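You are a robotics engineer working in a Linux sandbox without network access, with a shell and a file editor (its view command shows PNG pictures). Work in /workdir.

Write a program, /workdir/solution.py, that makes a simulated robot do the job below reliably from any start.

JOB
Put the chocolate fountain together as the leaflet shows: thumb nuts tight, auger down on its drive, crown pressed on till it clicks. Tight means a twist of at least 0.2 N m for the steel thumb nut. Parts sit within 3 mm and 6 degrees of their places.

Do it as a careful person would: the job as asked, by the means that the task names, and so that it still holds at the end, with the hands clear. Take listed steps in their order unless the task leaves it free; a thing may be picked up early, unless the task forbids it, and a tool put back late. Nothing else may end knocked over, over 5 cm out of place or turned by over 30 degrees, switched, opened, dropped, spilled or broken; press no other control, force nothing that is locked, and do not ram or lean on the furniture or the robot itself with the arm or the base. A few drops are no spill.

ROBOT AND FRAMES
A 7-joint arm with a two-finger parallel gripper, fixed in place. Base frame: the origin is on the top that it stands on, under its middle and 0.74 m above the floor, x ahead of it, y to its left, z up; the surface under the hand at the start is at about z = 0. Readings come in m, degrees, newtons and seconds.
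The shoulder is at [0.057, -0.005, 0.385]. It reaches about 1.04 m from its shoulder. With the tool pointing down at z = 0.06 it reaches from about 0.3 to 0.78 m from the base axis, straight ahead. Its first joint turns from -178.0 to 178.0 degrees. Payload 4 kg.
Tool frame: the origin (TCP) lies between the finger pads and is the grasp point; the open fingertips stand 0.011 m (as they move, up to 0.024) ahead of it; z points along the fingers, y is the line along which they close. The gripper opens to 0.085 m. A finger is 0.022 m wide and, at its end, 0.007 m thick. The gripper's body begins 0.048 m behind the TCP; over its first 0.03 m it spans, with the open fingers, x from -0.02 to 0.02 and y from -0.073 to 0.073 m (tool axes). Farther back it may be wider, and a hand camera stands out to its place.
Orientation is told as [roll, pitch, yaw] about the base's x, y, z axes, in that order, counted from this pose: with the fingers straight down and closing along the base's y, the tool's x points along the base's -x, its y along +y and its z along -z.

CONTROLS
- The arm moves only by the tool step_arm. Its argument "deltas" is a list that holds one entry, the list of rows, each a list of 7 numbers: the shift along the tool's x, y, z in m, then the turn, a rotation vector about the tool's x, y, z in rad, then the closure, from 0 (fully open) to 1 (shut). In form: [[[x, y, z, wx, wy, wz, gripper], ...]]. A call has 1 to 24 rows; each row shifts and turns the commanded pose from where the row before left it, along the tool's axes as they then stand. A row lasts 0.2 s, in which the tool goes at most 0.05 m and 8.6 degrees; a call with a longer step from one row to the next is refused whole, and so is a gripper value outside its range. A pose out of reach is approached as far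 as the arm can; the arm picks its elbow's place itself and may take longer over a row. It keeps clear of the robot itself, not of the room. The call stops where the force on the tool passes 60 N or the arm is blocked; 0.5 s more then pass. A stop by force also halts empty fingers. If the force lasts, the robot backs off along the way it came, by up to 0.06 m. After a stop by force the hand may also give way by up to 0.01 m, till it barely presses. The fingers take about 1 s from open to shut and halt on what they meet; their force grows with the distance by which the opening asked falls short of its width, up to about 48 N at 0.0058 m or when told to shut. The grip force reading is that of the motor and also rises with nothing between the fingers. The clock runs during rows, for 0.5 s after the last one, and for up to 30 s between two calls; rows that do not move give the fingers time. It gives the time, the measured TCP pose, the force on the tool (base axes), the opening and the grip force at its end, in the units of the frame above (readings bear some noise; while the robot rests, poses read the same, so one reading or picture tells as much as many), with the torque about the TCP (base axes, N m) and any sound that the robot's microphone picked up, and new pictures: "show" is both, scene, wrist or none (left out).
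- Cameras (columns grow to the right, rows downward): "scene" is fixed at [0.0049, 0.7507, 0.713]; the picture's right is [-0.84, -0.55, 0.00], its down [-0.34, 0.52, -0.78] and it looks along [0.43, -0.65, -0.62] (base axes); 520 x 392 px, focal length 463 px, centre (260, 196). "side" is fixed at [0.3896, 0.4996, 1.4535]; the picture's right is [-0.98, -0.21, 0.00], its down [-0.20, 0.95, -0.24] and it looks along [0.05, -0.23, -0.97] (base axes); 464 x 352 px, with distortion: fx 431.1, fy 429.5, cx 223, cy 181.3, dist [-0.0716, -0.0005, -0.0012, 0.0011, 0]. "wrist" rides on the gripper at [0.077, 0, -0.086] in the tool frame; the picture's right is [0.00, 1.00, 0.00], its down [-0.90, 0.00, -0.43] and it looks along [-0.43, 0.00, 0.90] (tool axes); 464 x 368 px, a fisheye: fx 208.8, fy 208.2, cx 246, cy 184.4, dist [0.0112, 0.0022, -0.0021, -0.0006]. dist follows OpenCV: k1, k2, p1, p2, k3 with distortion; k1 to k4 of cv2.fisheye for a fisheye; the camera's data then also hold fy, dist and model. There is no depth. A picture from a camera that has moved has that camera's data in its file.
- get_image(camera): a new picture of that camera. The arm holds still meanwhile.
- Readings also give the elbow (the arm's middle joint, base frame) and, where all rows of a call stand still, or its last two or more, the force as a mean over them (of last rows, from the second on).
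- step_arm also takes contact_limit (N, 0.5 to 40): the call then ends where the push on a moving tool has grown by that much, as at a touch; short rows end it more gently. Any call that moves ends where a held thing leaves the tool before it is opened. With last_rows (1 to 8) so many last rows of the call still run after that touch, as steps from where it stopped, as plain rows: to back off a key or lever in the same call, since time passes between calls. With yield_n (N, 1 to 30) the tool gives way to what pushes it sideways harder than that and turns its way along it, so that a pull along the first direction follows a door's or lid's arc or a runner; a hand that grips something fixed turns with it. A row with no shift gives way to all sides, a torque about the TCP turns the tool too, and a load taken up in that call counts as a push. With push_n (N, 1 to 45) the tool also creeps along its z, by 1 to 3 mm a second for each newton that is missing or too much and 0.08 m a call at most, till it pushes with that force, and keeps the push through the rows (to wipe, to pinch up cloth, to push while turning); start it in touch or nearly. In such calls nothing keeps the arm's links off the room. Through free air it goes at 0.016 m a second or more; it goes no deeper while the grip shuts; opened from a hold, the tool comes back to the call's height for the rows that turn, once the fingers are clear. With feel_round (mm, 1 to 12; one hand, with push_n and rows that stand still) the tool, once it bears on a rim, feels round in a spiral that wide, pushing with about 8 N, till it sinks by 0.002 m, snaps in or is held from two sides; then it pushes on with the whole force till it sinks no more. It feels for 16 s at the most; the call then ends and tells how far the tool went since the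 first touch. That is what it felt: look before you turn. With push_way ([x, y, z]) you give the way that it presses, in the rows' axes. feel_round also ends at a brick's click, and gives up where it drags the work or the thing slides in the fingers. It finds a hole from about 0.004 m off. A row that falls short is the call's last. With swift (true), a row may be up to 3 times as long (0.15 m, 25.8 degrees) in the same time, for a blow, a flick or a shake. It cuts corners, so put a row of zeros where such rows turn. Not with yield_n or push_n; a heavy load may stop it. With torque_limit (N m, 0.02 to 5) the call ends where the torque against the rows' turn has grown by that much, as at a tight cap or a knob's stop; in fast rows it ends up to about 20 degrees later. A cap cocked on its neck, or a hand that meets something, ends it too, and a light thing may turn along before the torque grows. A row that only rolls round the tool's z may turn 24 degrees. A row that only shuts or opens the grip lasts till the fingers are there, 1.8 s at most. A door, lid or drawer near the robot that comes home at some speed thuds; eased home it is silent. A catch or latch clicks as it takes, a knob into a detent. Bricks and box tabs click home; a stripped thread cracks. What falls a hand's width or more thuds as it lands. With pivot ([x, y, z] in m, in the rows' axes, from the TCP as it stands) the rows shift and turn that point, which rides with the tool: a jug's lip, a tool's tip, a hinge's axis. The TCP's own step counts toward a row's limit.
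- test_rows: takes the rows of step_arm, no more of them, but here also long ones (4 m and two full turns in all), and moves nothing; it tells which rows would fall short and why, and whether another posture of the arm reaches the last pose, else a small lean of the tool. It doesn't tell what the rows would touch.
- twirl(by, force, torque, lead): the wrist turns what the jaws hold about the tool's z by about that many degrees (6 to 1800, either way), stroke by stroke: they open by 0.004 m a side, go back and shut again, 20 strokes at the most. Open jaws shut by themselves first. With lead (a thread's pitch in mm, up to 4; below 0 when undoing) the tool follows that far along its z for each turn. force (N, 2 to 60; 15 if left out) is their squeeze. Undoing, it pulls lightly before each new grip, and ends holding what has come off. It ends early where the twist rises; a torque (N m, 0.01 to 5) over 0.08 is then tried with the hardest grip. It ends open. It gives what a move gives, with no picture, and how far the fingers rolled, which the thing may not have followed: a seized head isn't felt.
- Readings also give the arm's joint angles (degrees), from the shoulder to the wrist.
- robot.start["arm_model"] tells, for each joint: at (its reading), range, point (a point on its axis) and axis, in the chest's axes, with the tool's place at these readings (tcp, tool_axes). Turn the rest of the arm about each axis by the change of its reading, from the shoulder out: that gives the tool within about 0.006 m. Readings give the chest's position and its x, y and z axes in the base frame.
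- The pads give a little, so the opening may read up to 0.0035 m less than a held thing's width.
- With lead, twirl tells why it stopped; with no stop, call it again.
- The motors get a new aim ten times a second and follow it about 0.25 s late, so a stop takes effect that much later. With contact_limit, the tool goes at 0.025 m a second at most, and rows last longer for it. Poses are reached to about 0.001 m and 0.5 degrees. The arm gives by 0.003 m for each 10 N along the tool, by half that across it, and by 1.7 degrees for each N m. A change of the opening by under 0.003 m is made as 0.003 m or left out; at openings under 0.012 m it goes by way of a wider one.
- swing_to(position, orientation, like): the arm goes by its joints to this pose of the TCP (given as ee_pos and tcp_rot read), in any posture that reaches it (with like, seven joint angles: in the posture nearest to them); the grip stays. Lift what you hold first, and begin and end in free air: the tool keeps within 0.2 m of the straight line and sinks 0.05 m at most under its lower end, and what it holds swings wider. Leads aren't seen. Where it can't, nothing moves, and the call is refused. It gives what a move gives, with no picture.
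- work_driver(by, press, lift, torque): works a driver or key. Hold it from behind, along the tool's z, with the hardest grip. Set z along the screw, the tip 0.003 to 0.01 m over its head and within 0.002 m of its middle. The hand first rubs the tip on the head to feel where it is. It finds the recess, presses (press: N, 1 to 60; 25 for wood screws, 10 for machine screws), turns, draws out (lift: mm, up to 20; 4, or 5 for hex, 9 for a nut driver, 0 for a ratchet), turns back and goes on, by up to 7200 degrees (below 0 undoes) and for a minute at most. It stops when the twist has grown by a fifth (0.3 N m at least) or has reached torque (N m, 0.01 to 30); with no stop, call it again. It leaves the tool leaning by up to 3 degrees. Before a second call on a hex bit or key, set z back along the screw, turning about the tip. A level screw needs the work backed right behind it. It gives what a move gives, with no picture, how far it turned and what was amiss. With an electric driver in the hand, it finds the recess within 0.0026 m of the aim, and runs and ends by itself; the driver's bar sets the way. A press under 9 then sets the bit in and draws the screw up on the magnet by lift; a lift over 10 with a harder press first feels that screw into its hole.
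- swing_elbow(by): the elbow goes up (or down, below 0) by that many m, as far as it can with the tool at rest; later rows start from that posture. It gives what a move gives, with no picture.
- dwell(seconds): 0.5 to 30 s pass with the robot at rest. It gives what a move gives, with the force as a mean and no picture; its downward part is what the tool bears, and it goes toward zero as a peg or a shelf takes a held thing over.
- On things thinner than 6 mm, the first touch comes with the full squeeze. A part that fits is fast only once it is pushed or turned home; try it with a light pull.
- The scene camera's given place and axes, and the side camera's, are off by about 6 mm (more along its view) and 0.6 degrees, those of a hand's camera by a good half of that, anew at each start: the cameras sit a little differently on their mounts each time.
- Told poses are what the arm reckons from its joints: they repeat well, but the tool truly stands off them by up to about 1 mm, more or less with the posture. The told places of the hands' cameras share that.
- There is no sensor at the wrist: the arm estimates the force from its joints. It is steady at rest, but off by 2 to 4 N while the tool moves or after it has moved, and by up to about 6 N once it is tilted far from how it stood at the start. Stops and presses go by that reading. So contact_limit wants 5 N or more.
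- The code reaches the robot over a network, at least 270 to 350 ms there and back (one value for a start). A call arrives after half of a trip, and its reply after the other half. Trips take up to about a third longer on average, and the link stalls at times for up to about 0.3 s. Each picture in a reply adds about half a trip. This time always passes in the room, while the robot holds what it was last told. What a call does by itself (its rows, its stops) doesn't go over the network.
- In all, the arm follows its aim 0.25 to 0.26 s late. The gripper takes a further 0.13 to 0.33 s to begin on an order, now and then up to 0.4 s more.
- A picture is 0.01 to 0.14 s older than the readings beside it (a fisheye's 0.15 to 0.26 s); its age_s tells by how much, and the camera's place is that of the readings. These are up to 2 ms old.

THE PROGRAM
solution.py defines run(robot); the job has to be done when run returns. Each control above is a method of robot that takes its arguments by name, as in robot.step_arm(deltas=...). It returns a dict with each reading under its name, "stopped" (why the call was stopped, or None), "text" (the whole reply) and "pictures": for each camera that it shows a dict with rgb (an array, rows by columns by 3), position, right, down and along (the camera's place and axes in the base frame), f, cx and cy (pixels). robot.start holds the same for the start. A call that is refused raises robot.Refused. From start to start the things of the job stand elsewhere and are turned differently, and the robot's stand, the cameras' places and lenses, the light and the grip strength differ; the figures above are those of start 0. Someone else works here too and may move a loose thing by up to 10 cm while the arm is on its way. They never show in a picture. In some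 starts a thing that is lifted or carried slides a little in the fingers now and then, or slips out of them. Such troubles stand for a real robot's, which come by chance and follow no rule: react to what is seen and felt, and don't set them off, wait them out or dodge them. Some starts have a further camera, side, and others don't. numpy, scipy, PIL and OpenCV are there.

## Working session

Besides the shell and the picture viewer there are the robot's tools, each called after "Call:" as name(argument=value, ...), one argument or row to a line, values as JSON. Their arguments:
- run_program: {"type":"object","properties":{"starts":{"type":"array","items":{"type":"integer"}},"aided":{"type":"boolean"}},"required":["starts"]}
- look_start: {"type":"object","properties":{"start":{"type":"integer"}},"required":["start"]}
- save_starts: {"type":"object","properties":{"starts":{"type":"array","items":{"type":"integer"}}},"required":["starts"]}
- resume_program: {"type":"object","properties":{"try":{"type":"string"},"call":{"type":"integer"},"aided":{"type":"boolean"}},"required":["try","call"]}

Start 0 reads:
clock: 0.0
ee_pos: [0.5476, 0.0294, 0.3434]
tcp_rot: [0.0, 0.0, -0.1]
ft_force: [0.0, 0.0, 0.0]
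ft_torque: [0.0, 0.0, 0.0]
finger_gap: 0.0851
gripper_force: 0.0
joint angles: [-31.0, 42.4, -65.6, 81.0, 38.5, 80.8, 145.3]
elbow: [0.295, -0.1522, 0.699]
chest position: [-0.0, -0.0, 0.3847]
chest axes: [[1.0, 0.0, 0.0], [0.0, 1.0, 0.0], [0.0, 0.0, 1.0]]
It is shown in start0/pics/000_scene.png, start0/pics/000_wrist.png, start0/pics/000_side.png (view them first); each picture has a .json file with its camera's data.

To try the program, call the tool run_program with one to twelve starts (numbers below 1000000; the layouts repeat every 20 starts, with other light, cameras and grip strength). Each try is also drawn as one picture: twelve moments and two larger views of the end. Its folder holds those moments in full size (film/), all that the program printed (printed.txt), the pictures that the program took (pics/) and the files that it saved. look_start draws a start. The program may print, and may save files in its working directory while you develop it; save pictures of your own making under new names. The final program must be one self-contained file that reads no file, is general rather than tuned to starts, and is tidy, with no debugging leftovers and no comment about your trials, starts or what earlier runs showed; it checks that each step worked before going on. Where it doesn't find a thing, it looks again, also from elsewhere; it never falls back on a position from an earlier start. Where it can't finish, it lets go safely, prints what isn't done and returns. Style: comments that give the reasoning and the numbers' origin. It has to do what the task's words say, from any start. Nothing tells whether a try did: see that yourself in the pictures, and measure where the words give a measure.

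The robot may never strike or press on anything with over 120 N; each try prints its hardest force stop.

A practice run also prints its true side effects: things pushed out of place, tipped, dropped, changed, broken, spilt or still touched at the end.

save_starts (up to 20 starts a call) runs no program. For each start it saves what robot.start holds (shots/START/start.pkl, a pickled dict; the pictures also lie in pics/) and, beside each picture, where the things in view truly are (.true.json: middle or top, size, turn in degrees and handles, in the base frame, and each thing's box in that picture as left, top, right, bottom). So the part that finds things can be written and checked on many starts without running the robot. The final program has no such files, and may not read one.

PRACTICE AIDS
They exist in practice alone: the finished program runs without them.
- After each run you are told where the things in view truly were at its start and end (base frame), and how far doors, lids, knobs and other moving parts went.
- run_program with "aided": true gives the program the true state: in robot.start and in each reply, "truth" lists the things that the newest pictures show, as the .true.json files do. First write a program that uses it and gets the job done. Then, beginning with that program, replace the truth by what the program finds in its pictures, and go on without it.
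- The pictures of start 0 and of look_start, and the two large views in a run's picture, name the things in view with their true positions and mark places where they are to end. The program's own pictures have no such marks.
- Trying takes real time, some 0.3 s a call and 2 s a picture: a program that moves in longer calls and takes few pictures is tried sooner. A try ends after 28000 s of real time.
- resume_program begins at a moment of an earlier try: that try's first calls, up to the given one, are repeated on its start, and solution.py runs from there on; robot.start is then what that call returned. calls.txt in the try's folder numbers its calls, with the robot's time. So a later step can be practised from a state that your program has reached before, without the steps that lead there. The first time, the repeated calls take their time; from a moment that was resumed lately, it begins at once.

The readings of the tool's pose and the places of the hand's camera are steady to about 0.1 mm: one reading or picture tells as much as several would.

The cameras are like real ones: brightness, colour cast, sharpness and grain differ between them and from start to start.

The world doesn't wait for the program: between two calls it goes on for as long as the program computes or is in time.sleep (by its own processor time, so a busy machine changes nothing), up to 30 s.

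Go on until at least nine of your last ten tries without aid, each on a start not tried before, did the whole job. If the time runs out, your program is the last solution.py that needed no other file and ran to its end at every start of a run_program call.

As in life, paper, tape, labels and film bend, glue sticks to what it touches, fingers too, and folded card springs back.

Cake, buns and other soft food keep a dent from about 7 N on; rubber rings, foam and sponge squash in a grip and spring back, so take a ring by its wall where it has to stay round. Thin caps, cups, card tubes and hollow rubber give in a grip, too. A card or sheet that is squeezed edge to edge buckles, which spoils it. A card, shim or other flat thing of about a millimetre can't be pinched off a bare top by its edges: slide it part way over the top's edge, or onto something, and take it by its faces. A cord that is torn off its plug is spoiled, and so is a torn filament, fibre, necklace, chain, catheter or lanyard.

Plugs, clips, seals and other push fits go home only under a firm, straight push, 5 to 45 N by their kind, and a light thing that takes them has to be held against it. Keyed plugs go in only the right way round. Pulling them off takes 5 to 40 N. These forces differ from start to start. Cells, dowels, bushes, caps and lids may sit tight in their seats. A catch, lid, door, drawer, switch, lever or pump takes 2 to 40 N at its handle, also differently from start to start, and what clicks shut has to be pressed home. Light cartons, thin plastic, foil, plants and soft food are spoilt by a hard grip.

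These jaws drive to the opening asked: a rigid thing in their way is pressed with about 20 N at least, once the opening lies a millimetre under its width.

```bash
cd /workdir; ls -laR . | head -50; for f in start0/pics/*.json; do echo $f; cat $f; echo; done; nproc; python3 -V
```

```text
.:
total 16
drwxr-xr-x  4 agent agent 4096 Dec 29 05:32 .
drwxr-xr-x 22 root  root  4096 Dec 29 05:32 ..
drwxr-xr-x  2 agent agent 4096 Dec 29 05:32 pics
drwxr-xr-x  3 agent agent 4096 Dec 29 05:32 start0

./pics:
total 8
drwxr-xr-x 2 agent agent 4096 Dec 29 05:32 .
drwxr-xr-x 4 agent agent 4096 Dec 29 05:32 ..

./start0:
total 12
drwxr-xr-x 3 agent agent 4096 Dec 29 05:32 .
drwxr-xr-x 4 agent agent 4096 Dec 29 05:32 ..
drwxr-xr-x 2 agent agent 4096 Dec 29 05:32 pics

./start0/pics:
total 856
drwxr-xr-x 2 agent agent   4096 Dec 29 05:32 .
drwxr-xr-x 3 agent agent   4096 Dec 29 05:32 ..
-rw-r--r-- 1 agent agent    196 Jan  1  1970 000_scene.json
-rw-r--r-- 1 agent agent 317360 Jan  1  1970 000_scene.png
-rw-r--r-- 1 agent agent    278 Jan  1  1970 000_side.json
-rw-r--r-- 1 agent agent 282429 Jan  1  1970 000_side.png
-rw-r--r-- 1 agent agent    265 Jan  1  1970 000_wrist.json
-rw-r--r-- 1 agent agent 250288 Jan  1  1970 000_wrist.png
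start0/pics/000_scene.json
{"position": [0.0049, 0.7507, 0.713], "right": [-0.8351, -0.55, 0.0], "down": [-0.3422, 0.5196, -0.7829], "along": [0.4306, -0.6538, -0.6222], "f": 463.0, "cx": 260.0, "cy": 196.0, "age_s": 0.024}
start0/pics/000_side.json
{"position": [0.3896, 0.4996, 1.4535], "right": [-0.978, -0.2084, 0.0], "down": [-0.2024, 0.9502, -0.2371], "along": [0.0494, -0.2319, -0.9715], "f": 431.1, "cx": 223.0, "cy": 181.3, "fy": 429.5, "dist": [-0.0716, -0.0005, -0.0012, 0.0011, 0], "model": "radial", "age_s": 0.014}
start0/pics/000_wrist.json
{"position": [0.4706, 0.0292, 0.4298], "right": [0.0, 1.0, 0.0001], "down": [0.9028, 0.0, 0.4302], "along": [0.4302, 0.0001, -0.9028], "f": 208.8, "cx": 246.0, "cy": 184.4, "fy": 208.2, "dist": [0.0112, 0.0022, -0.0021, -0.0006], "model": "fisheye", "age_s": 0.229}
2
Python 3.13.15
```

View /workdir/start0/pics/000_scene.png

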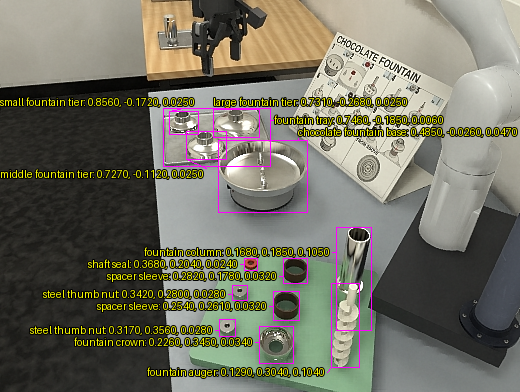

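View /workdir/start0/pics/000_wrist.png

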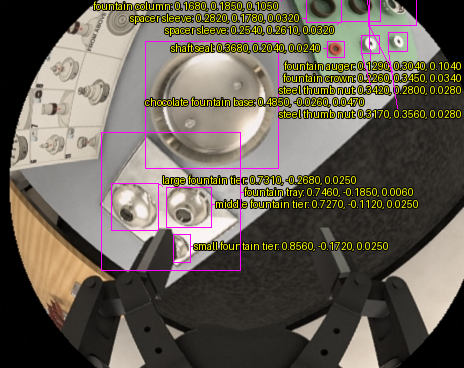

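View /workdir/start0/pics/000_side.png

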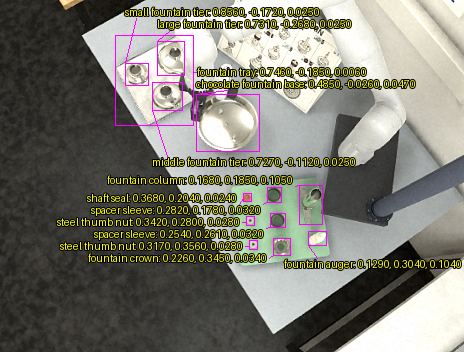

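Call:
save_starts(
  starts=[0,1,2,3,4,5,6,7,8,9,10,11,12,13,14,15,16,17,18,19],
)

```text
shots/0: start.pkl, pics/000_scene.true.json, pics/000_wrist.true.json, pics/000_side.true.json
shots/1: start.pkl, pics/000_scene.true.json, pics/000_wrist.true.json, pics/000_side.true.json
shots/2: start.pkl, pics/000_scene.true.json, pics/000_wrist.true.json, pics/000_side.true.json
shots/3: start.pkl, pics/000_scene.true.json, pics/000_wrist.true.json, pics/000_side.true.json
shots/4: start.pkl, pics/000_scene.true.json, pics/000_wrist.true.json, pics/000_side.true.json
shots/5: start.pkl, pics/000_scene.true.json, pics/000_wrist.true.json, pics/000_side.true.json
shots/6: start.pkl, pics/000_scene.true.json, pics/000_wrist.true.json, pics/000_side.true.json
shots/7: start.pkl, pics/000_scene.true.json, pics/000_wrist.true.json, pics/000_side.true.json
shots/8: start.pkl, pics/000_scene.true.json, pics/000_wrist.true.json, pics/000_side.true.json
shots/9: start.pkl, pics/000_scene.true.json, pics/000_wrist.true.json, pics/000_side.true.json
shots/10: start.pkl, pics/000_scene.true.json, pics/000_wrist.true.json, pics/000_side.true.json
shots/11: start.pkl, pics/000_scene.true.json, pics/000_wrist.true.json, pics/000_side.true.json
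shots/12: start.pkl, pics/000_scene.true.json, pics/000_wrist.true.json, pics/000_side.true.json
shots/13: start.pkl, pics/000_scene.true.json, pics/000_wrist.true.json, pics/000_side.true.json
shots/14: start.pkl, pics/000_scene.true.json, pics/000_wrist.true.json, pics/000_side.true.json
shots/15: start.pkl, pics/000_scene.true.json, pics/000_wrist.true.json, pics/000_side.true.json
shots/16: start.pkl, pics/000_scene.true.json, pics/000_wrist.true.json, pics/000_side.true.json
shots/17: start.pkl, pics/000_scene.true.json, pics/000_wrist.true.json, pics/000_side.true.json
shots/18: start.pkl, pics/000_scene.true.json, pics/000_wrist.true.json, pics/000_side.true.json
shots/19: start.pkl, pics/000_scene.true.json, pics/000_wrist.true.json, pics/000_side.true.json
```

```bash
cd /workdir; ls shots/0/pics; cat shots/0/pics/000_scene.true.json; echo; python3 -c "
import pickle
d=pickle.load(open('shots/0/start.pkl','rb'))
for k,v in d.items():
    if k=='pictures':
        for c,p in v.items(): print(c,{a:(b if a!='rgb' else b.shape) for a,b in p.items()})
    else: print(k,':',v)
"; pip list 2>/dev/null; free -g
```

```text
000_scene.json
000_scene.png
000_scene.true.json
000_side.json
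000_side.png
000_side.true.json
000_wrist.json
000_wrist.png
000_wrist.true.json
{"time_s": 0.0, "things": [{"name": "chocolate fountain base", "centre": [0.485, -0.026, 0.047], "size": [0.208, 0.203, 0.093], "yaw": 127.0, "tilt": 0, "foot_top_z": [0.0, 0.093], "box": [218, 140, 307, 212]}, {"name": "shaft seal", "centre": [0.368, 0.204, 0.024], "size": [0.026, 0.026, 0.008], "yaw": 108.0, "tilt": 0, "foot_top_z": [0.02, 0.028], "box": [244, 258, 257, 270]}, {"name": "fountain column", "centre": [0.168, 0.185, 0.105], "size": [0.132, 0.046, 0.17], "yaw": 108.0, "tilt": 0, "foot_top_z": [0.02, 0.19], "box": [336, 227, 371, 330]}, {"name": "fountain auger", "centre": [0.129, 0.304, 0.104], "size": [0.029, 0.029, 0.2], "yaw": 108.0, "tilt": 0, "foot_top_z": [0.004, 0.204], "box": [331, 283, 359, 367]}, {"name": "large fountain tier", "centre": [0.731, -0.268, 0.025], "size": [0.14, 0.133, 0.042], "yaw": 133.0, "tilt": 0, "foot_top_z": [0.004, 0.046], "box": [213, 109, 259, 137]}, {"name": "spacer sleeve", "centre": [0.282, 0.178, 0.032], "size": [0.046, 0.044, 0.023], "yaw": 108.0, "tilt": 0, "foot_top_z": [0.02, 0.043], "box": [283, 258, 307, 283]}, {"name": "middle fountain tier", "centre": [0.727, -0.112, 0.025], "size": [0.112, 0.107, 0.042], "yaw": 133.0, "tilt": 0, "foot_top_z": [0.004, 0.046], "box": [186, 131, 226, 159]}, {"name": "spacer sleeve", "centre": [0.254, 0.261, 0.032], "size": [0.046, 0.044, 0.023], "yaw": 108.0, "tilt": 0, "foot_top_z": [0.02, 0.043], "box": [273, 291, 299, 320]}, {"name": "small fountain tier", "centre": [0.856, -0.172, 0.025], "size": [0.086, 0.082, 0.042], "yaw": 133.0, "tilt": 0, "foot_top_z": [0.004, 0.046], "box": [169, 111, 198, 134]}, {"name": "fountain crown", "centre": [0.226, 0.345, 0.034], "size": [0.057, 0.054, 0.028], "yaw":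 108.0, "tilt": 0, "foot_top_z": [0.02, 0.048], "box": [259, 326, 293, 363]}, {"name": "steel thumb nut", "centre": [0.342, 0.28, 0.028], "size": [0.027, 0.027, 0.015], "yaw": 108.0, "tilt": 0, "foot_top_z": [0.02, 0.035], "box": [232, 285, 247, 300]}, {"name": "steel thumb nut", "centre": [0.317, 0.356, 0.028], "size": [0.027, 0.027, 0.015], "yaw": 108.0, "tilt": 0, "foot_top_z": [0.02, 0.035], "box": [219, 319, 235, 336]}, {"name": "fountain tray", "centre": [0.746, -0.185, 0.006], "size": [0.27, 0.3, 0.012], "yaw": 133.0, "tilt": 0, "foot_top_z": [0.0, 0.012], "box": [163, 108, 270, 166]}]}
stopped : None
text : clock: 0.0
ee_pos: [0.5476, 0.0294, 0.3434]
tcp_rot: [0.0, 0.0, -0.1]
ft_force: [0.0, 0.0, 0.0]
ft_torque: [0.0, 0.0, 0.0]
finger_gap: 0.0851
gripper_force: 0.0
joint angles: [-31.0, 42.4, -65.6, 81.0, 38.5, 80.8, 145.3]
elbow: [0.295, -0.1522, 0.699]
chest position: [-0.0, -0.0, 0.3847]
chest axes: [[1.0, 0.0, 0.0], [0.0, 1.0, 0.0], [0.0, 0.0, 1.0]]
clock : 0.0
ee_pos : [0.5476, 0.0294, 0.3434]
tcp_rot : [0.0, 0.0, -0.1]
ft_force : [0.0, 0.0, 0.0]
ft_torque : [0.0, 0.0, 0.0]
finger_gap : 0.0851
gripper_force : 0.0
joint angles : [-31.0, 42.4, -65.6, 81.0, 38.5, 80.8, 145.3]
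elbow : [0.295, -0.1522, 0.699]
chest position : [-0.0, -0.0, 0.3847]
chest axes : [[1.0, 0.0, 0.0], [0.0, 1.0, 0.0], [0.0, 0.0, 1.0]]
scene {'position': array([0.0049, 0.7507, 0.713 ]), 'right': array([-0.8351, -0.55  ,  0.    ]), 'down': array([-0.3422,  0.5196, -0.7829]), 'along': array([ 0.4306, -0.6538, -0.6222]), 'f': 463.0, 'cx': 260.0, 'cy': 196.0, 'age_s': 0.024, 'rgb': (392, 520, 3)}
wrist {'position': array([0.4706, 0.0292, 0.4298]), 'right': array([0.e+00, 1.e+00, 1.e-04]), 'down': array([0.9028, 0.    , 0.4302]), 'along': array([ 4.302e-01,  1.000e-04, -9.028e-01]), 'f': 208.8, 'cx': 246.0, 'cy': 184.4, 'fy': 208.2, 'dist': array([ 0.0112,  0.0022, -0.0021, -0.0006]), 'model': 'fisheye', 'age_s': 0.229, 'rgb': (368, 464, 3)}
side {'position': array([0.3896, 0.4996, 1.4535]), 'right': array([-0.978 , -0.2084,  0.    ]), 'down': array([-0.2024,  0.9502, -0.2371]), 'along': array([ 0.0494, -0.2319, -0.9715]), 'f': 431.1, 'cx': 223.0, 'cy': 181.3, 'fy': 429.5, 'dist': array([-0.0716, -0.0005, -0.0012,  0.0011,  0.    ]), 'model': 'radial', 'age_s': 0.014, 'rgb': (352, 464, 3)}
arm_model : {'at': [-31.01, 42.45, -65.64, 80.98, 38.53, 80.84, 145.25], 'range': [[-175.0, 175.0], [-126.0, 126.0], [-175.0, 175.0], [2.0, 145.0], [-175.0, 175.0], [-117.0, 117.0], [-175.0, 175.0]], 'point': [[0.06, 0.0, -0.1283], [0.0572, -0.0046, 0.0], [0.1756, -0.0832, 0.1553], [0.295, -0.1519, 0.3144], [0.4619, -0.0303, 0.2851], [0.5478, 0.0293, 0.2683], [0.5477, 0.0294, 0.1008]], 'axis': [[0.0, 0.0, 1.0], [0.5151, 0.8571, 0.0], [-0.5785, 0.3477, -0.7379], [-0.3636, 0.6998, 0.6148], [-0.8118, -0.5618, 0.1593], [-0.5691, 0.8223, -0.0002], [0.0, 0.0003, 1.0]], 'slides': [False, False, False, False, False, False, False], 'tcp': [0.5477, 0.0294, -0.0412], 'tool_axes': [[-1.0, 0.0011, 0.0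], [0.0011, 1.0, -0.0003], [0.0, -0.0003, -1.0]]}
               total        used        free      shared  buff/cache   available
Mem:               3           0           3           0           0           3
Swap:              0           0           0
```

```bash
cd /workdir; mkdir -p v; python3 -c "
from PIL import Image
for c in ['scene','wrist','side']:
    im=Image.open(f'shots/0/pics/000_{c}.png'); im.resize((im.width*3,im.height*3),Image.LANCZOS).save(f'v/s0_{c}.png')
ims=[Image.open(f'shots/{i}/pics/000_scene.png') for i in range(20)]
print([i.size for i in ims])
for k in range(2):
    M=Image.new('RGB',(520*4,392*3))
    for j in range(10):
        M.paste(ims[k*10+j],((j%4)*520,(j//4)*392))
    M.save(f'v/all{k}.png')
"
```

```text
[(520, 392), (520, 392), (520, 392), (520, 392), (520, 392), (520, 392), (520, 392), (520, 392), (520, 392), (520, 392), (520, 392), (520, 392), (520, 392), (520, 392), (520, 392), (520, 392), (520, 392), (520, 392), (520, 392), (520, 392)]
```

View /workdir/v/s0_scene.png

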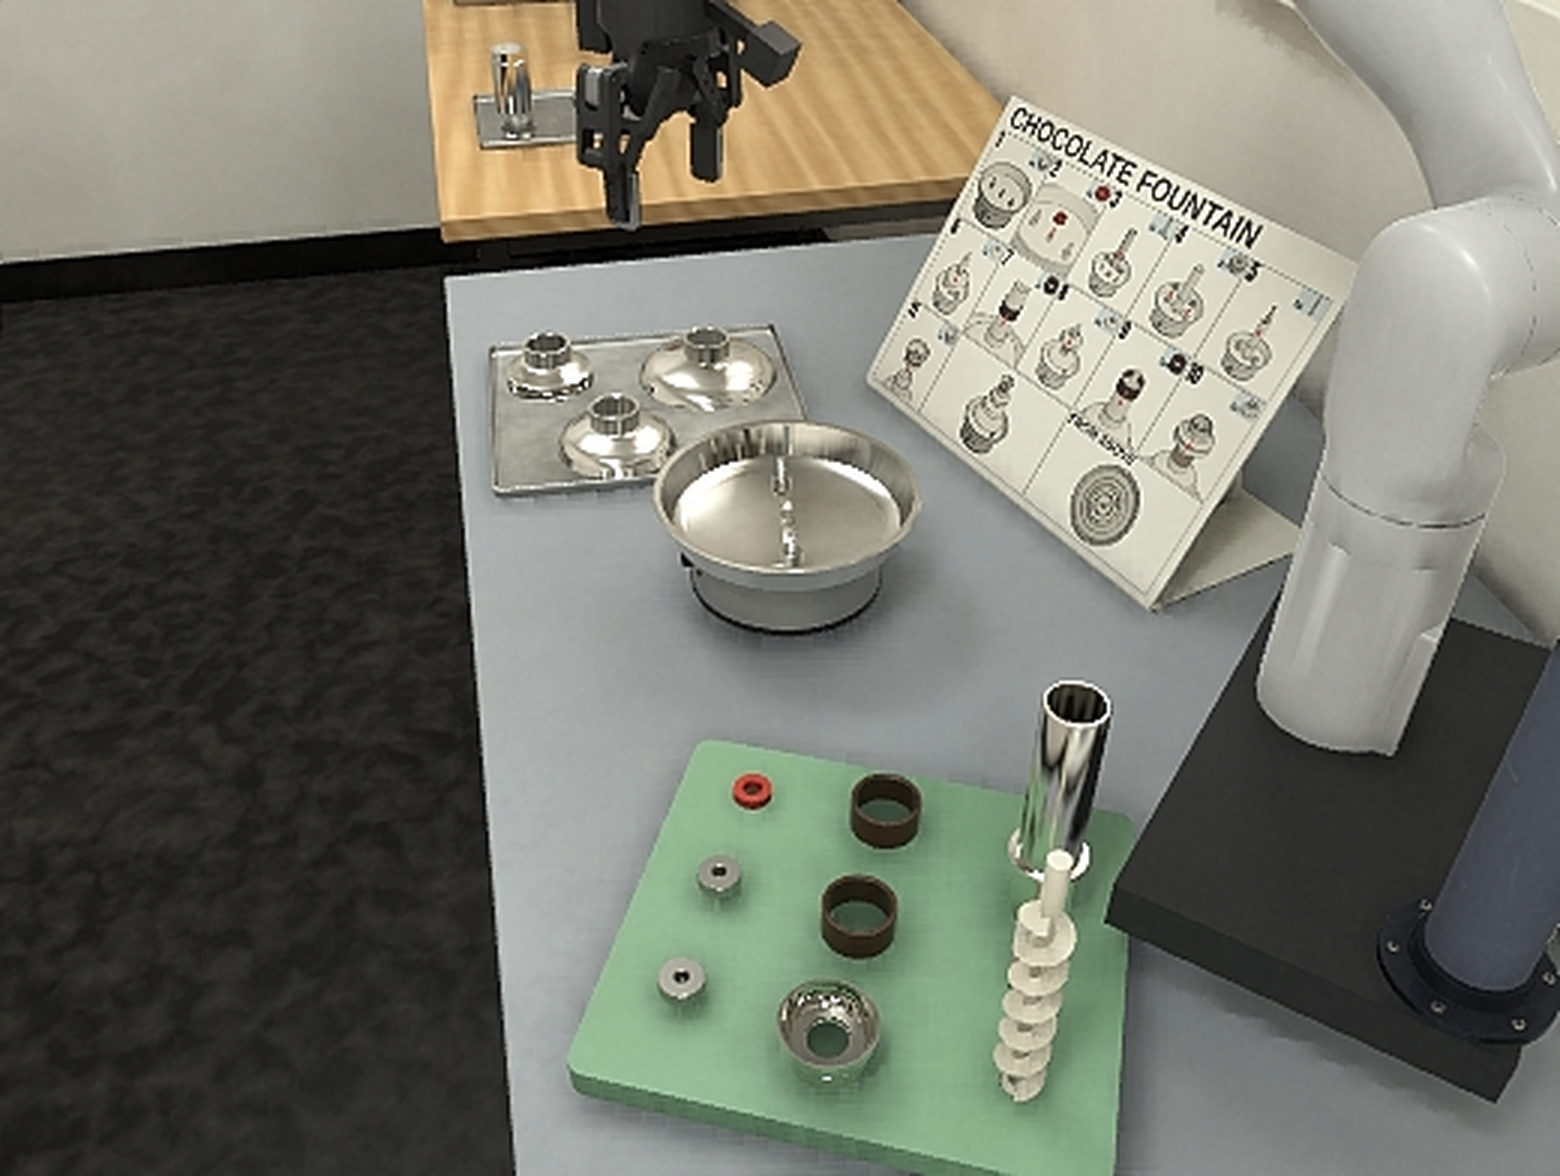

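View /workdir/v/all0.png

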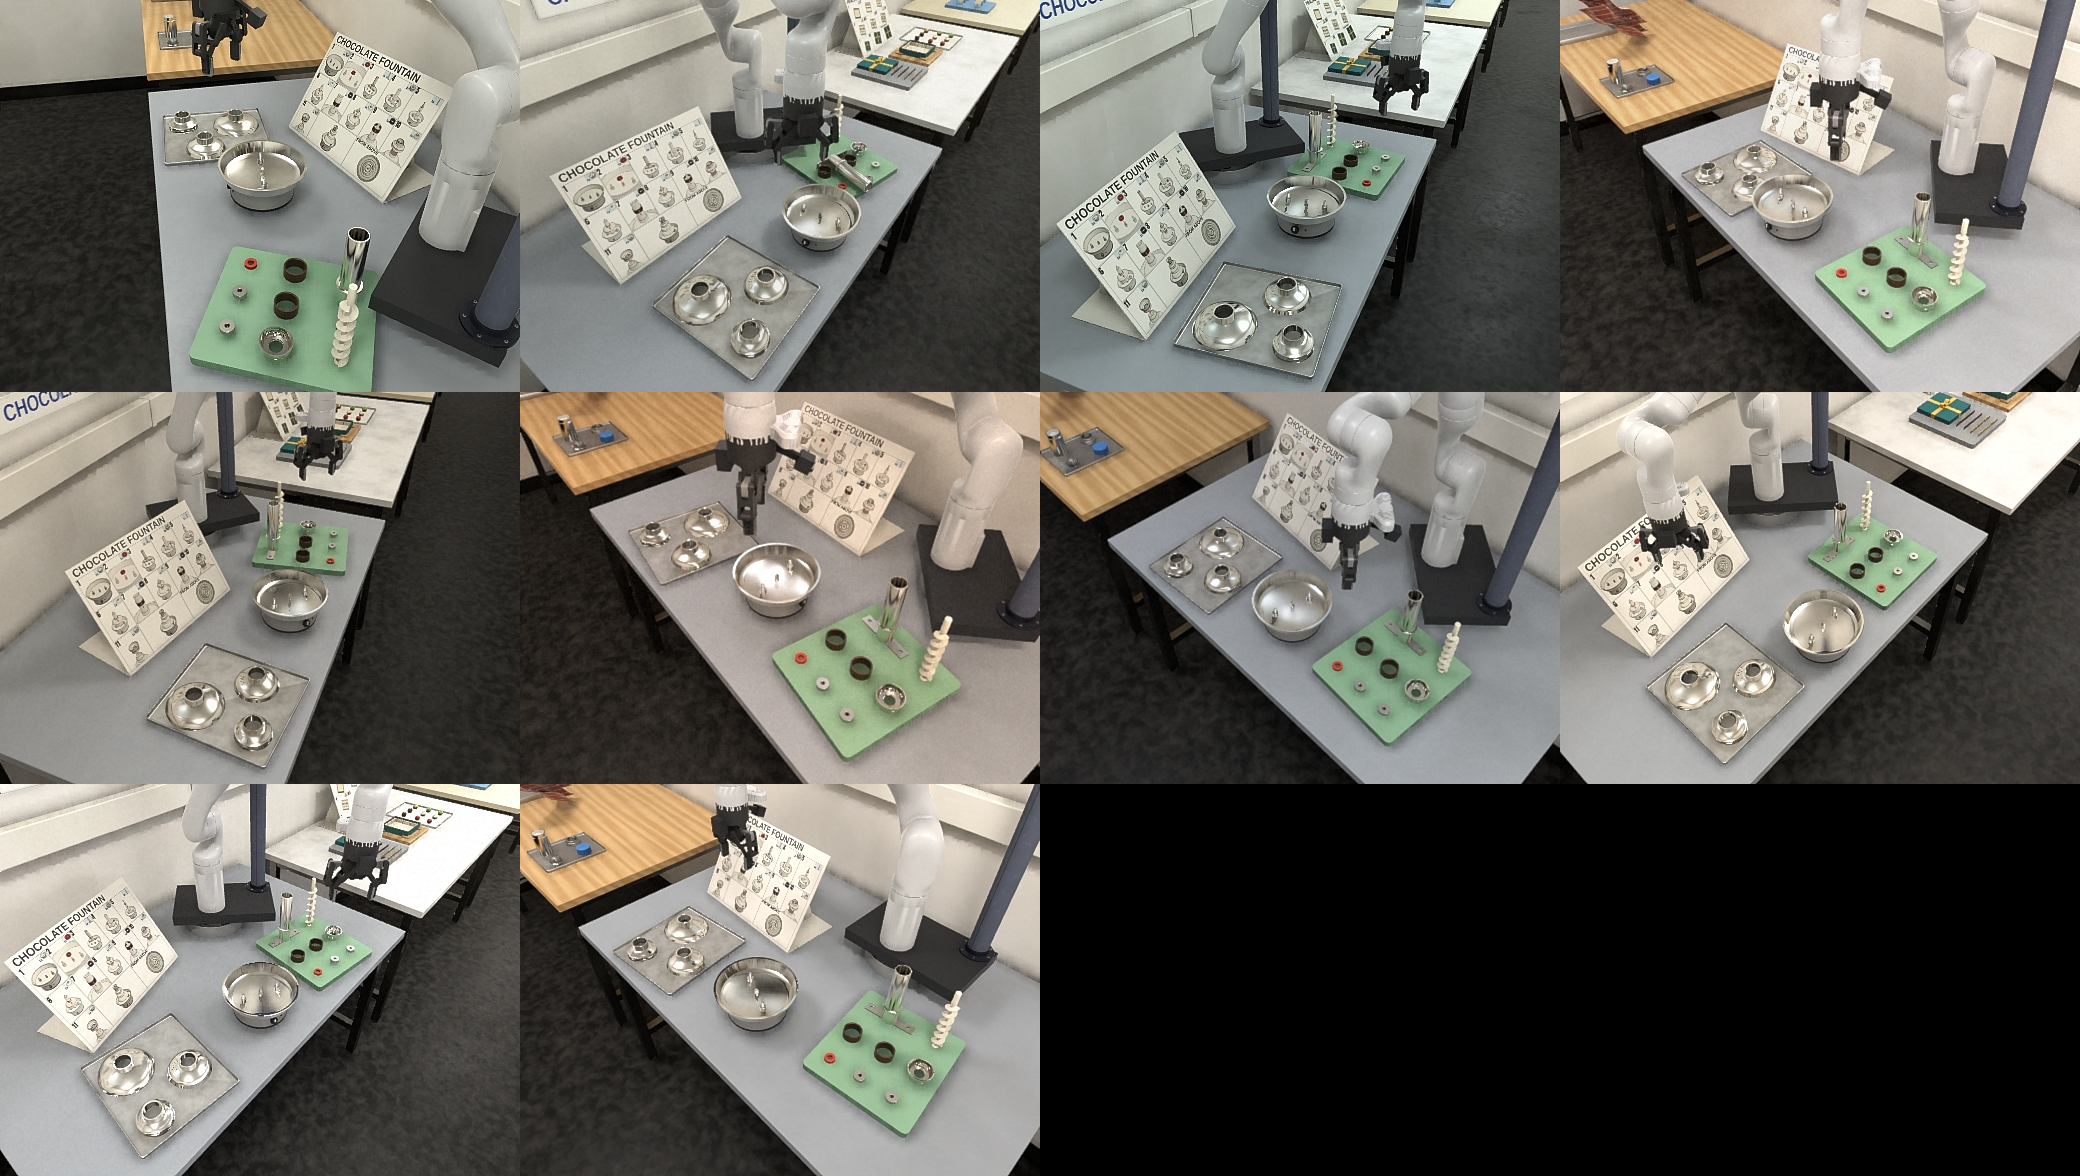

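View /workdir/v/all1.png

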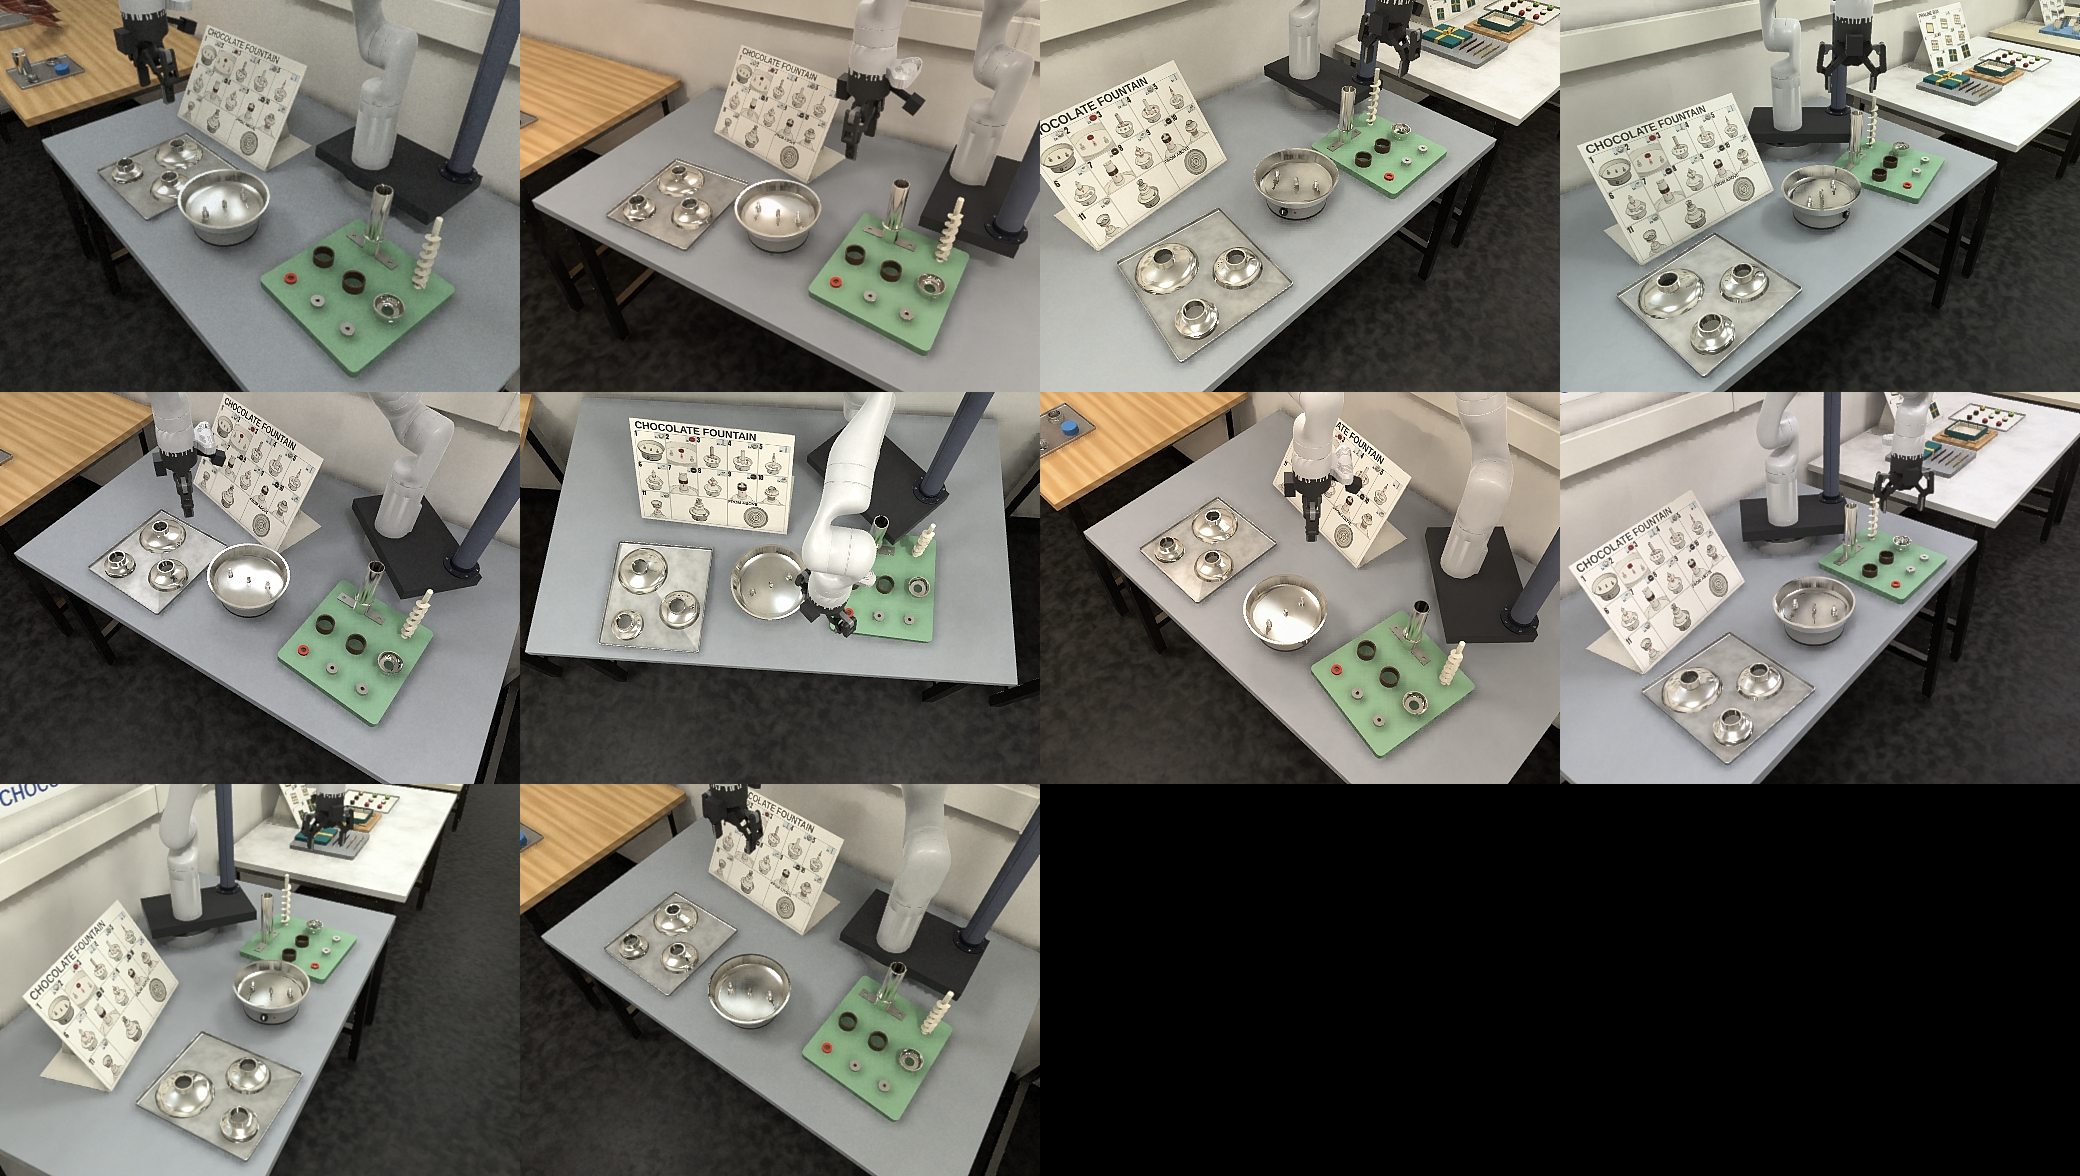

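```bash
cd /workdir; cat > tr.py <<'E'
import json,pickle,glob,numpy as np
def truth(i):
    T={}
    for c in ['scene','side','wrist']:
        try: t=json.load(open(f'shots/{i}/pics/000_{c}.true.json'))
        except FileNotFoundError: continue
        for th in t['things']:
            T[(th['name'],tuple(th['centre']))]=th
    return list(T.values())
if __name__=='__main__':
  for i in range(20):
    d=pickle.load(open(f'shots/{i}/start.pkl','rb'))
    print(i,d['ee_pos'],d['tcp_rot'],list(d['pictures']),np.round(d['pictures']['scene']['position'],2),d['chest position'])
    if i<3:
      for th in sorted(truth(i),key=lambda t:t['name']):
        print('   ',th['name'],th['centre'],th['size'],th['yaw'],th['foot_top_z'])
    else:
      print('   ',' | '.join(f"{th['name'].split()[-1][:4]} {th['centre'][0]:.2f},{th['centre'][1]:.2f} y{th['yaw']:.0f}" for th in sorted(truth(i),key=lambda t:t['name']) if th['name'].split()[-1] in('base','column','tray','auger')), len(truth(i)))
E
python3 tr.py
```

```text
0 [0.5476, 0.0294, 0.3434] [0.0, 0.0, -0.1] ['scene', 'wrist', 'side'] [0.   0.75 0.71] [-0.0, -0.0, 0.3847]
    chocolate fountain base [0.485, -0.026, 0.047] [0.208, 0.203, 0.093] 127.0 [0.0, 0.093]
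    fountain auger [0.129, 0.304, 0.104] [0.029, 0.029, 0.2] 108.0 [0.004, 0.204]
    fountain column [0.168, 0.185, 0.105] [0.132, 0.046, 0.17] 108.0 [0.02, 0.19]
    fountain crown [0.226, 0.345, 0.034] [0.057, 0.054, 0.028] 108.0 [0.02, 0.048]
    fountain tray [0.746, -0.185, 0.006] [0.27, 0.3, 0.012] 133.0 [0.0, 0.012]
    large fountain tier [0.731, -0.268, 0.025] [0.14, 0.133, 0.042] 133.0 [0.004, 0.046]
    middle fountain tier [0.727, -0.112, 0.025] [0.112, 0.107, 0.042] 133.0 [0.004, 0.046]
    shaft seal [0.368, 0.204, 0.024] [0.026, 0.026, 0.008] 108.0 [0.02, 0.028]
    small fountain tier [0.856, -0.172, 0.025] [0.086, 0.082, 0.042] 133.0 [0.004, 0.046]
    spacer sleeve [0.282, 0.178, 0.032] [0.046, 0.044, 0.023] 108.0 [0.02, 0.043]
    spacer sleeve [0.254, 0.261, 0.032] [0.046, 0.044, 0.023] 108.0 [0.02, 0.043]
    steel thumb nut [0.342, 0.28, 0.028] [0.027, 0.027, 0.015] 108.0 [0.02, 0.035]
    steel thumb nut [0.317, 0.356, 0.028] [0.027, 0.027, 0.015] 108.0 [0.02, 0.035]
1 [0.5396, 0.067, 0.3257] [0.1, -0.1, 0.0] ['scene', 'wrist', 'side'] [ 1.16 -0.07  0.78] [0.0001, 0.0, 0.385]
    chocolate fountain base [0.46, 0.149, 0.047] [0.208, 0.203, 0.093] 49.0 [0.0, 0.093]
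    fountain auger [0.048, 0.308, 0.104] [0.029, 0.029, 0.2] 120.0 [0.004, 0.204]
    fountain column [0.258, 0.295, 0.042] [0.132, 0.046, 0.17] 117.0 [0.016, 0.067]
    fountain crown [0.133, 0.368, 0.034] [0.057, 0.054, 0.028] 121.0 [0.02, 0.048]
    fountain tray [0.637, -0.093, 0.006] [0.27, 0.3, 0.012] 136.0 [0.0, 0.012]
    large fountain tier [0.628, -0.177, 0.025] [0.14, 0.133, 0.042] 136.0 [0.004, 0.046]
    middle fountain tier [0.614, -0.022, 0.025] [0.112, 0.107, 0.042] 136.0 [0.004, 0.046]
    shaft seal [0.301, 0.262, 0.024] [0.026, 0.026, 0.008] 121.0 [0.02, 0.028]
    small fountain tier [0.747, -0.074, 0.025] [0.086, 0.082, 0.042] 136.0 [0.004, 0.046]
    spacer sleeve [0.23, 0.222, 0.032] [0.046, 0.044, 0.023] 126.0 [0.02, 0.043]
    spacer sleeve [0.184, 0.32, 0.032] [0.046, 0.044, 0.023] 122.0 [0.02, 0.043]
    steel thumb nut [0.281, 0.354, 0.028] [0.027, 0.027, 0.015] -5.0 [0.02, 0.035]
    steel thumb nut [0.219, 0.399, 0.028] [0.027, 0.027, 0.015] 121.0 [0.02, 0.035]
2 [0.3868, 0.3653, 0.3018] [0.0, 0.0, 0.0] ['scene', 'wrist', 'side'] [ 1.46 -0.34  0.87] [0.0001, 0.0, 0.3848]
    chocolate fountain base [0.379, 0.115, 0.047] [0.208, 0.203, 0.093] 46.0 [0.0, 0.093]
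    fountain auger [0.03, 0.348, 0.104] [0.029, 0.029, 0.2] 131.0 [0.004, 0.204]
    fountain column [0.112, 0.253, 0.105] [0.132, 0.046, 0.17] 131.0 [0.02, 0.19]
    fountain crown [0.105, 0.423, 0.034] [0.057, 0.054, 0.028] 131.0 [0.02, 0.048]
    fountain parts board [0.155, 0.349, 0.01] [0.27, 0.3, 0.02] 131.0 [0.0, 0.02]
    large fountain tier [0.658, -0.189, 0.025] [0.14, 0.133, 0.042] 142.0 [0.004, 0.046]
    middle fountain tier [0.628, -0.036, 0.025] [0.112, 0.107, 0.042] 142.0 [0.004, 0.046]
    shaft seal [0.289, 0.346, 0.024] [0.026, 0.026, 0.008] 131.0 [0.02, 0.028]
    small fountain tier [0.766, -0.074, 0.025] [0.086, 0.082, 0.042] 142.0 [0.004, 0.046]
    spacer sleeve [0.22, 0.289, 0.032] [0.046, 0.044, 0.023] 131.0 [0.02, 0.043]
    spacer sleeve [0.162, 0.356, 0.032] [0.046, 0.044, 0.023] 131.0 [0.02, 0.043]
    steel thumb nut [0.237, 0.407, 0.028] [0.027, 0.027, 0.015] 131.0 [0.02, 0.035]
    steel thumb nut [0.185, 0.468, 0.028] [0.027, 0.027, 0.015] 131.0 [0.02, 0.035]
3 [0.3506, 0.3667, 0.3736] [0.0, 0.0, 0.0] ['scene', 'wrist', 'side'] [0.27 1.27 0.92] [0.0, -0.0002, 0.3847]
    base 0.48,0.18 y137 | auge 0.08,0.37 y133 | colu 0.16,0.27 y133 13
4 [0.3298, 0.3081, 0.3143] [0.0, 0.0, 0.0] ['scene', 'wrist', 'side'] [ 1.49 -0.37  0.93] [-0.0, -0.0001, 0.3848]
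    base 0.54,0.12 y99 | auge 0.13,0.28 y146 | colu 0.23,0.22 y146 13
5 [0.4873, 0.2406, 0.3571] [0.1, 0.1, 0.0] ['scene', 'wrist', 'side'] [0.37 0.82 0.77] [0.0001, -0.0003, 0.3848]
    base 0.47,0.09 y-121 | auge 0.14,0.30 y128 | colu 0.21,0.20 y128 13
6 [0.343, 0.3064, 0.3663] [0.0, 0.0, 0.0] ['scene', 'wrist', 'side'] [0.42 1.05 1.15] [-0.0, 0.0001, 0.3848]
    base 0.46,0.16 y33 | auge 0.08,0.32 y131 | colu 0.17,0.22 y131 13
7 [0.5215, -0.1948, 0.2958] [0.0, -0.1, 0.0] ['scene', 'wrist', 'side'] [1.37 0.07 1.15] [-0.0002, -0.0001, 0.3847]
    base 0.57,0.14 y-39 | auge 0.16,0.30 y135 | colu 0.25,0.21 y135 | tray 0.70,-0.12 y134 14
8 [0.4054, 0.362, 0.3321] [0.0, 0.0, 0.0] ['scene', 'wrist', 'side'] [1.19 0.06 0.81] [0.0001, 0.0001, 0.3847]
    base 0.46,0.14 y113 | auge 0.08,0.34 y127 | colu 0.16,0.24 y127 13
9 [0.3039, -0.3648, 0.293] [0.0, 0.0, 0.0] ['scene', 'wrist', 'side'] [0.89 0.42 0.85] [-0.0001, -0.0001, 0.3847]
    base 0.44,-0.14 y-114 | auge 0.22,0.24 y96 | colu 0.23,0.12 y96 | tray 0.45,-0.49 y96 14
10 [0.5121, -0.1838, 0.3658] [0.0, 0.0, 0.1] ['scene', 'wrist', 'side'] [0.85 0.56 0.76] [0.0002, -0.0, 0.3849]
    base 0.42,-0.12 y-3 | auge 0.23,0.29 y88 | colu 0.23,0.16 y88 | tray 0.42,-0.39 y92 13
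11 [0.2445, 0.3449, 0.3335] [0.0, 0.0, 0.0] ['scene', 'wrist', 'side'] [0.03 1.   0.76] [0.0, -0.0, 0.3847]
    base 0.43,0.34 y9 | auge 0.05,0.25 y177 | colu 0.17,0.24 y177 13
12 [0.2208, 0.4204, 0.3331] [0.1, 0.0, -0.1] ['scene', 'wrist', 'side'] [0.96 0.92 0.77] [-0.0, 0.0, 0.3848]
    base 0.42,0.35 y113 | auge 0.03,0.27 y-179 | colu 0.16,0.28 y-179 13
13 [0.4287, 0.1666, 0.3688] [0.0, 0.0, 0.0] ['scene', 'wrist', 'side'] [1.3  0.09 0.7 ] [-0.0, -0.0001, 0.3847]
    base 0.41,0.11 y143 | auge 0.06,0.28 y149 | colu 0.16,0.21 y149 12
14 [0.5992, -0.0334, 0.2674] [0.0, 0.0, 0.0] ['scene', 'wrist', 'side'] [0.6  0.71 0.89] [-0.0, 0.0002, 0.3848]
    base 0.48,0.07 y-34 | auge 0.13,0.29 y128 | colu 0.21,0.19 y128 | tray 0.70,-0.11 y132 14
15 [0.4659, 0.2798, 0.3742] [0.0, -0.3, 0.3] ['scene', 'wrist', 'side'] [0.73 0.45 1.41] [0.0001, 0.0001, 0.3847]
    base 0.44,0.08 y162 | auge 0.07,0.27 y131 | colu 0.15,0.17 y131 12
16 [0.4498, 0.0934, 0.3767] [0.0, 0.0, 0.1] ['scene', 'wrist', 'side'] [0.49 0.86 1.2 ] [0.0, 0.0001, 0.3846]
    base 0.51,0.12 y-143 | auge 0.13,0.29 y124 | colu 0.20,0.19 y124 12
17 [0.3812, 0.2711, 0.2928] [0.0, -0.1, 0.0] ['scene', 'wrist', 'side'] [ 1.52 -0.11  0.94] [-0.0, -0.0001, 0.3849]
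    base 0.47,0.04 y-115 | auge 0.09,0.28 y133 | colu 0.17,0.19 y133 13
18 [0.2754, 0.3664, 0.3717] [0.0, 0.0, 0.0] ['scene', 'wrist', 'side'] [ 1.46 -0.25  0.94] [-0.0002, -0.0001, 0.3848]
    base 0.47,0.13 y56 | auge 0.11,0.32 y130 | colu 0.19,0.23 y130 13
19 [0.2459, -0.3729, 0.37] [0.0, 0.0, 0.0] ['scene', 'wrist', 'side'] [0.81 0.14 0.95] [-0.0001, 0.0, 0.3849]
    base 0.40,-0.23 y-69 | auge 0.21,0.19 y87 | colu 0.21,0.06 y87 | tray 0.36,-0.56 y88 14
```

Call:
look_start(
  start=1,
)

```text
clock: 0.0
ee_pos: [0.5396, 0.067, 0.3257]
tcp_rot: [0.1, -0.1, 0.0]
ft_force: [0.0, 0.0, 0.0]
ft_torque: [0.0, 0.0, 0.0]
finger_gap: 0.0851
gripper_force: 0.1
joint angles: [-24.2, 39.1, -56.8, 84.2, 33.2, 74.6, 144.5]
elbow: [0.295, -0.1139, 0.715]
chest position: [0.0001, 0.0, 0.385]
chest axes: [[1.0, 0.0, 0.0], [0.0, 1.0, 0.0], [0.0, 0.0, 1.0]]
pictures: runs/002_start1/pics/000_scene.png, runs/002_start1/pics/000_wrist.png, runs/002_start1/pics/000_side.png
```

```bash
cd /workdir; python3 -c "
from tr import *
for th in truth(1): print(th)
from PIL import Image
a=Image.open('shots/1/pics/000_scene.png').crop((240,80,400,220)).resize((960,840),Image.LANCZOS)
b=Image.open('shots/1/pics/000_wrist.png').resize((1060,840),Image.LANCZOS)
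M=Image.new('RGB',(2020,840));M.paste(a,(0,0));M.paste(b,(960,0));M.save('v/s1.png')
Image.open('shots/15/pics/000_scene.png').crop((100,15,290,150)).resize((190*8,135*8),Image.LANCZOS).save('v/leaf.png')
"
python3 - <<'E'
import importlib
for m in ['numpy','scipy','cv2','PIL','torch','sklearn','skimage','matplotlib','numba','mujoco']:
    try: print(m, importlib.import_module(m).__version__)
    except Exception as e: print(m,'no')
E
which gcc g++ cc
```

```text
{'name': 'chocolate fountain base', 'centre': [0.46, 0.149, 0.047], 'size': [0.208, 0.203, 0.093], 'yaw': 49.0, 'tilt': 0, 'foot_top_z': [0.0, 0.093], 'box': [228, 21, 368, 157]}
{'name': 'shaft seal', 'centre': [0.301, 0.262, 0.024], 'size': [0.026, 0.026, 0.008], 'yaw': 121.0, 'tilt': 0, 'foot_top_z': [0.02, 0.028], 'box': [337, 10, 356, 27]}
{'name': 'fountain column', 'centre': [0.258, 0.295, 0.042], 'size': [0.132, 0.046, 0.17], 'yaw': 117.0, 'tilt': 92, 'foot_top_z': [0.016, 0.067], 'box': [306, -50, 410, 54]}
{'name': 'fountain auger', 'centre': [0.048, 0.308, 0.104], 'size': [0.029, 0.029, 0.2], 'yaw': 120.0, 'tilt': 0, 'foot_top_z': [0.004, 0.204]}
{'name': 'large fountain tier', 'centre': [0.628, -0.177, 0.025], 'size': [0.14, 0.133, 0.042], 'yaw': 136.0, 'tilt': 0, 'foot_top_z': [0.004, 0.046], 'box': [113, 141, 167, 199]}
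{'name': 'spacer sleeve', 'centre': [0.23, 0.222, 0.032], 'size': [0.046, 0.044, 0.023], 'yaw': 126.0, 'tilt': 0, 'foot_top_z': [0.02, 0.043], 'box': [309, -33, 348, 0]}
{'name': 'middle fountain tier', 'centre': [0.614, -0.022, 0.025], 'size': [0.112, 0.107, 0.042], 'yaw': 136.0, 'tilt': 0, 'foot_top_z': [0.004, 0.046], 'box': [178, 138, 230, 188]}
{'name': 'spacer sleeve', 'centre': [0.184, 0.32, 0.032], 'size': [0.046, 0.044, 0.023], 'yaw': 122.0, 'tilt': 0, 'foot_top_z': [0.02, 0.043], 'box': [352, -39, 393, -3]}
{'name': 'small fountain tier', 'centre': [0.747, -0.074, 0.025], 'size': [0.086, 0.082, 0.042], 'yaw': 136.0, 'tilt': 0, 'foot_top_z': [0.004, 0.046], 'box': [171, 202, 205, 235]}
{'name': 'fountain crown', 'centre': [0.133, 0.368, 0.034], 'size': [0.057, 0.054, 0.028], 'yaw': 121.0, 'tilt': 0, 'foot_top_z': [0.02, 0.048], 'box': [375, -31, 395, -19]}
{'name': 'steel thumb nut', 'centre': [0.281, 0.354, 0.028], 'size': [0.027, 0.027, 0.015], 'yaw': -5.0, 'tilt': 180, 'foot_top_z': [0.02, 0.035], 'box': [380, 13, 395, 31]}
{'name': 'steel thumb nut', 'centre': [0.219, 0.399, 0.028], 'size': [0.027, 0.027, 0.015], 'yaw': 121.0, 'tilt': 0, 'foot_top_z': [0.02, 0.035], 'box': [389, -8, 412, 14]}
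{'name': 'fountain tray', 'centre': [0.637, -0.093, 0.006], 'size': [0.27, 0.3, 0.012], 'yaw': 136.0, 'tilt': 0, 'foot_top_z': [0.0, 0.012], 'box': [102, 78, 263, 247]}
numpy 2.3.5
scipy 1.16.1
cv2 4.12.0
PIL 12.3.0
torch no
sklearn no
skimage no
matplotlib no
numba no
mujoco 3.10.0which: no gcc in (/usr/local/sbin:/usr/local/bin:/usr/sbin:/usr/bin:/sbin:/bin)
which: no g++ in (/usr/local/sbin:/usr/local/bin:/usr/sbin:/usr/bin:/sbin:/bin)
which: no cc in (/usr/local/sbin:/usr/local/bin:/usr/sbin:/usr/bin:/sbin:/bin)
```

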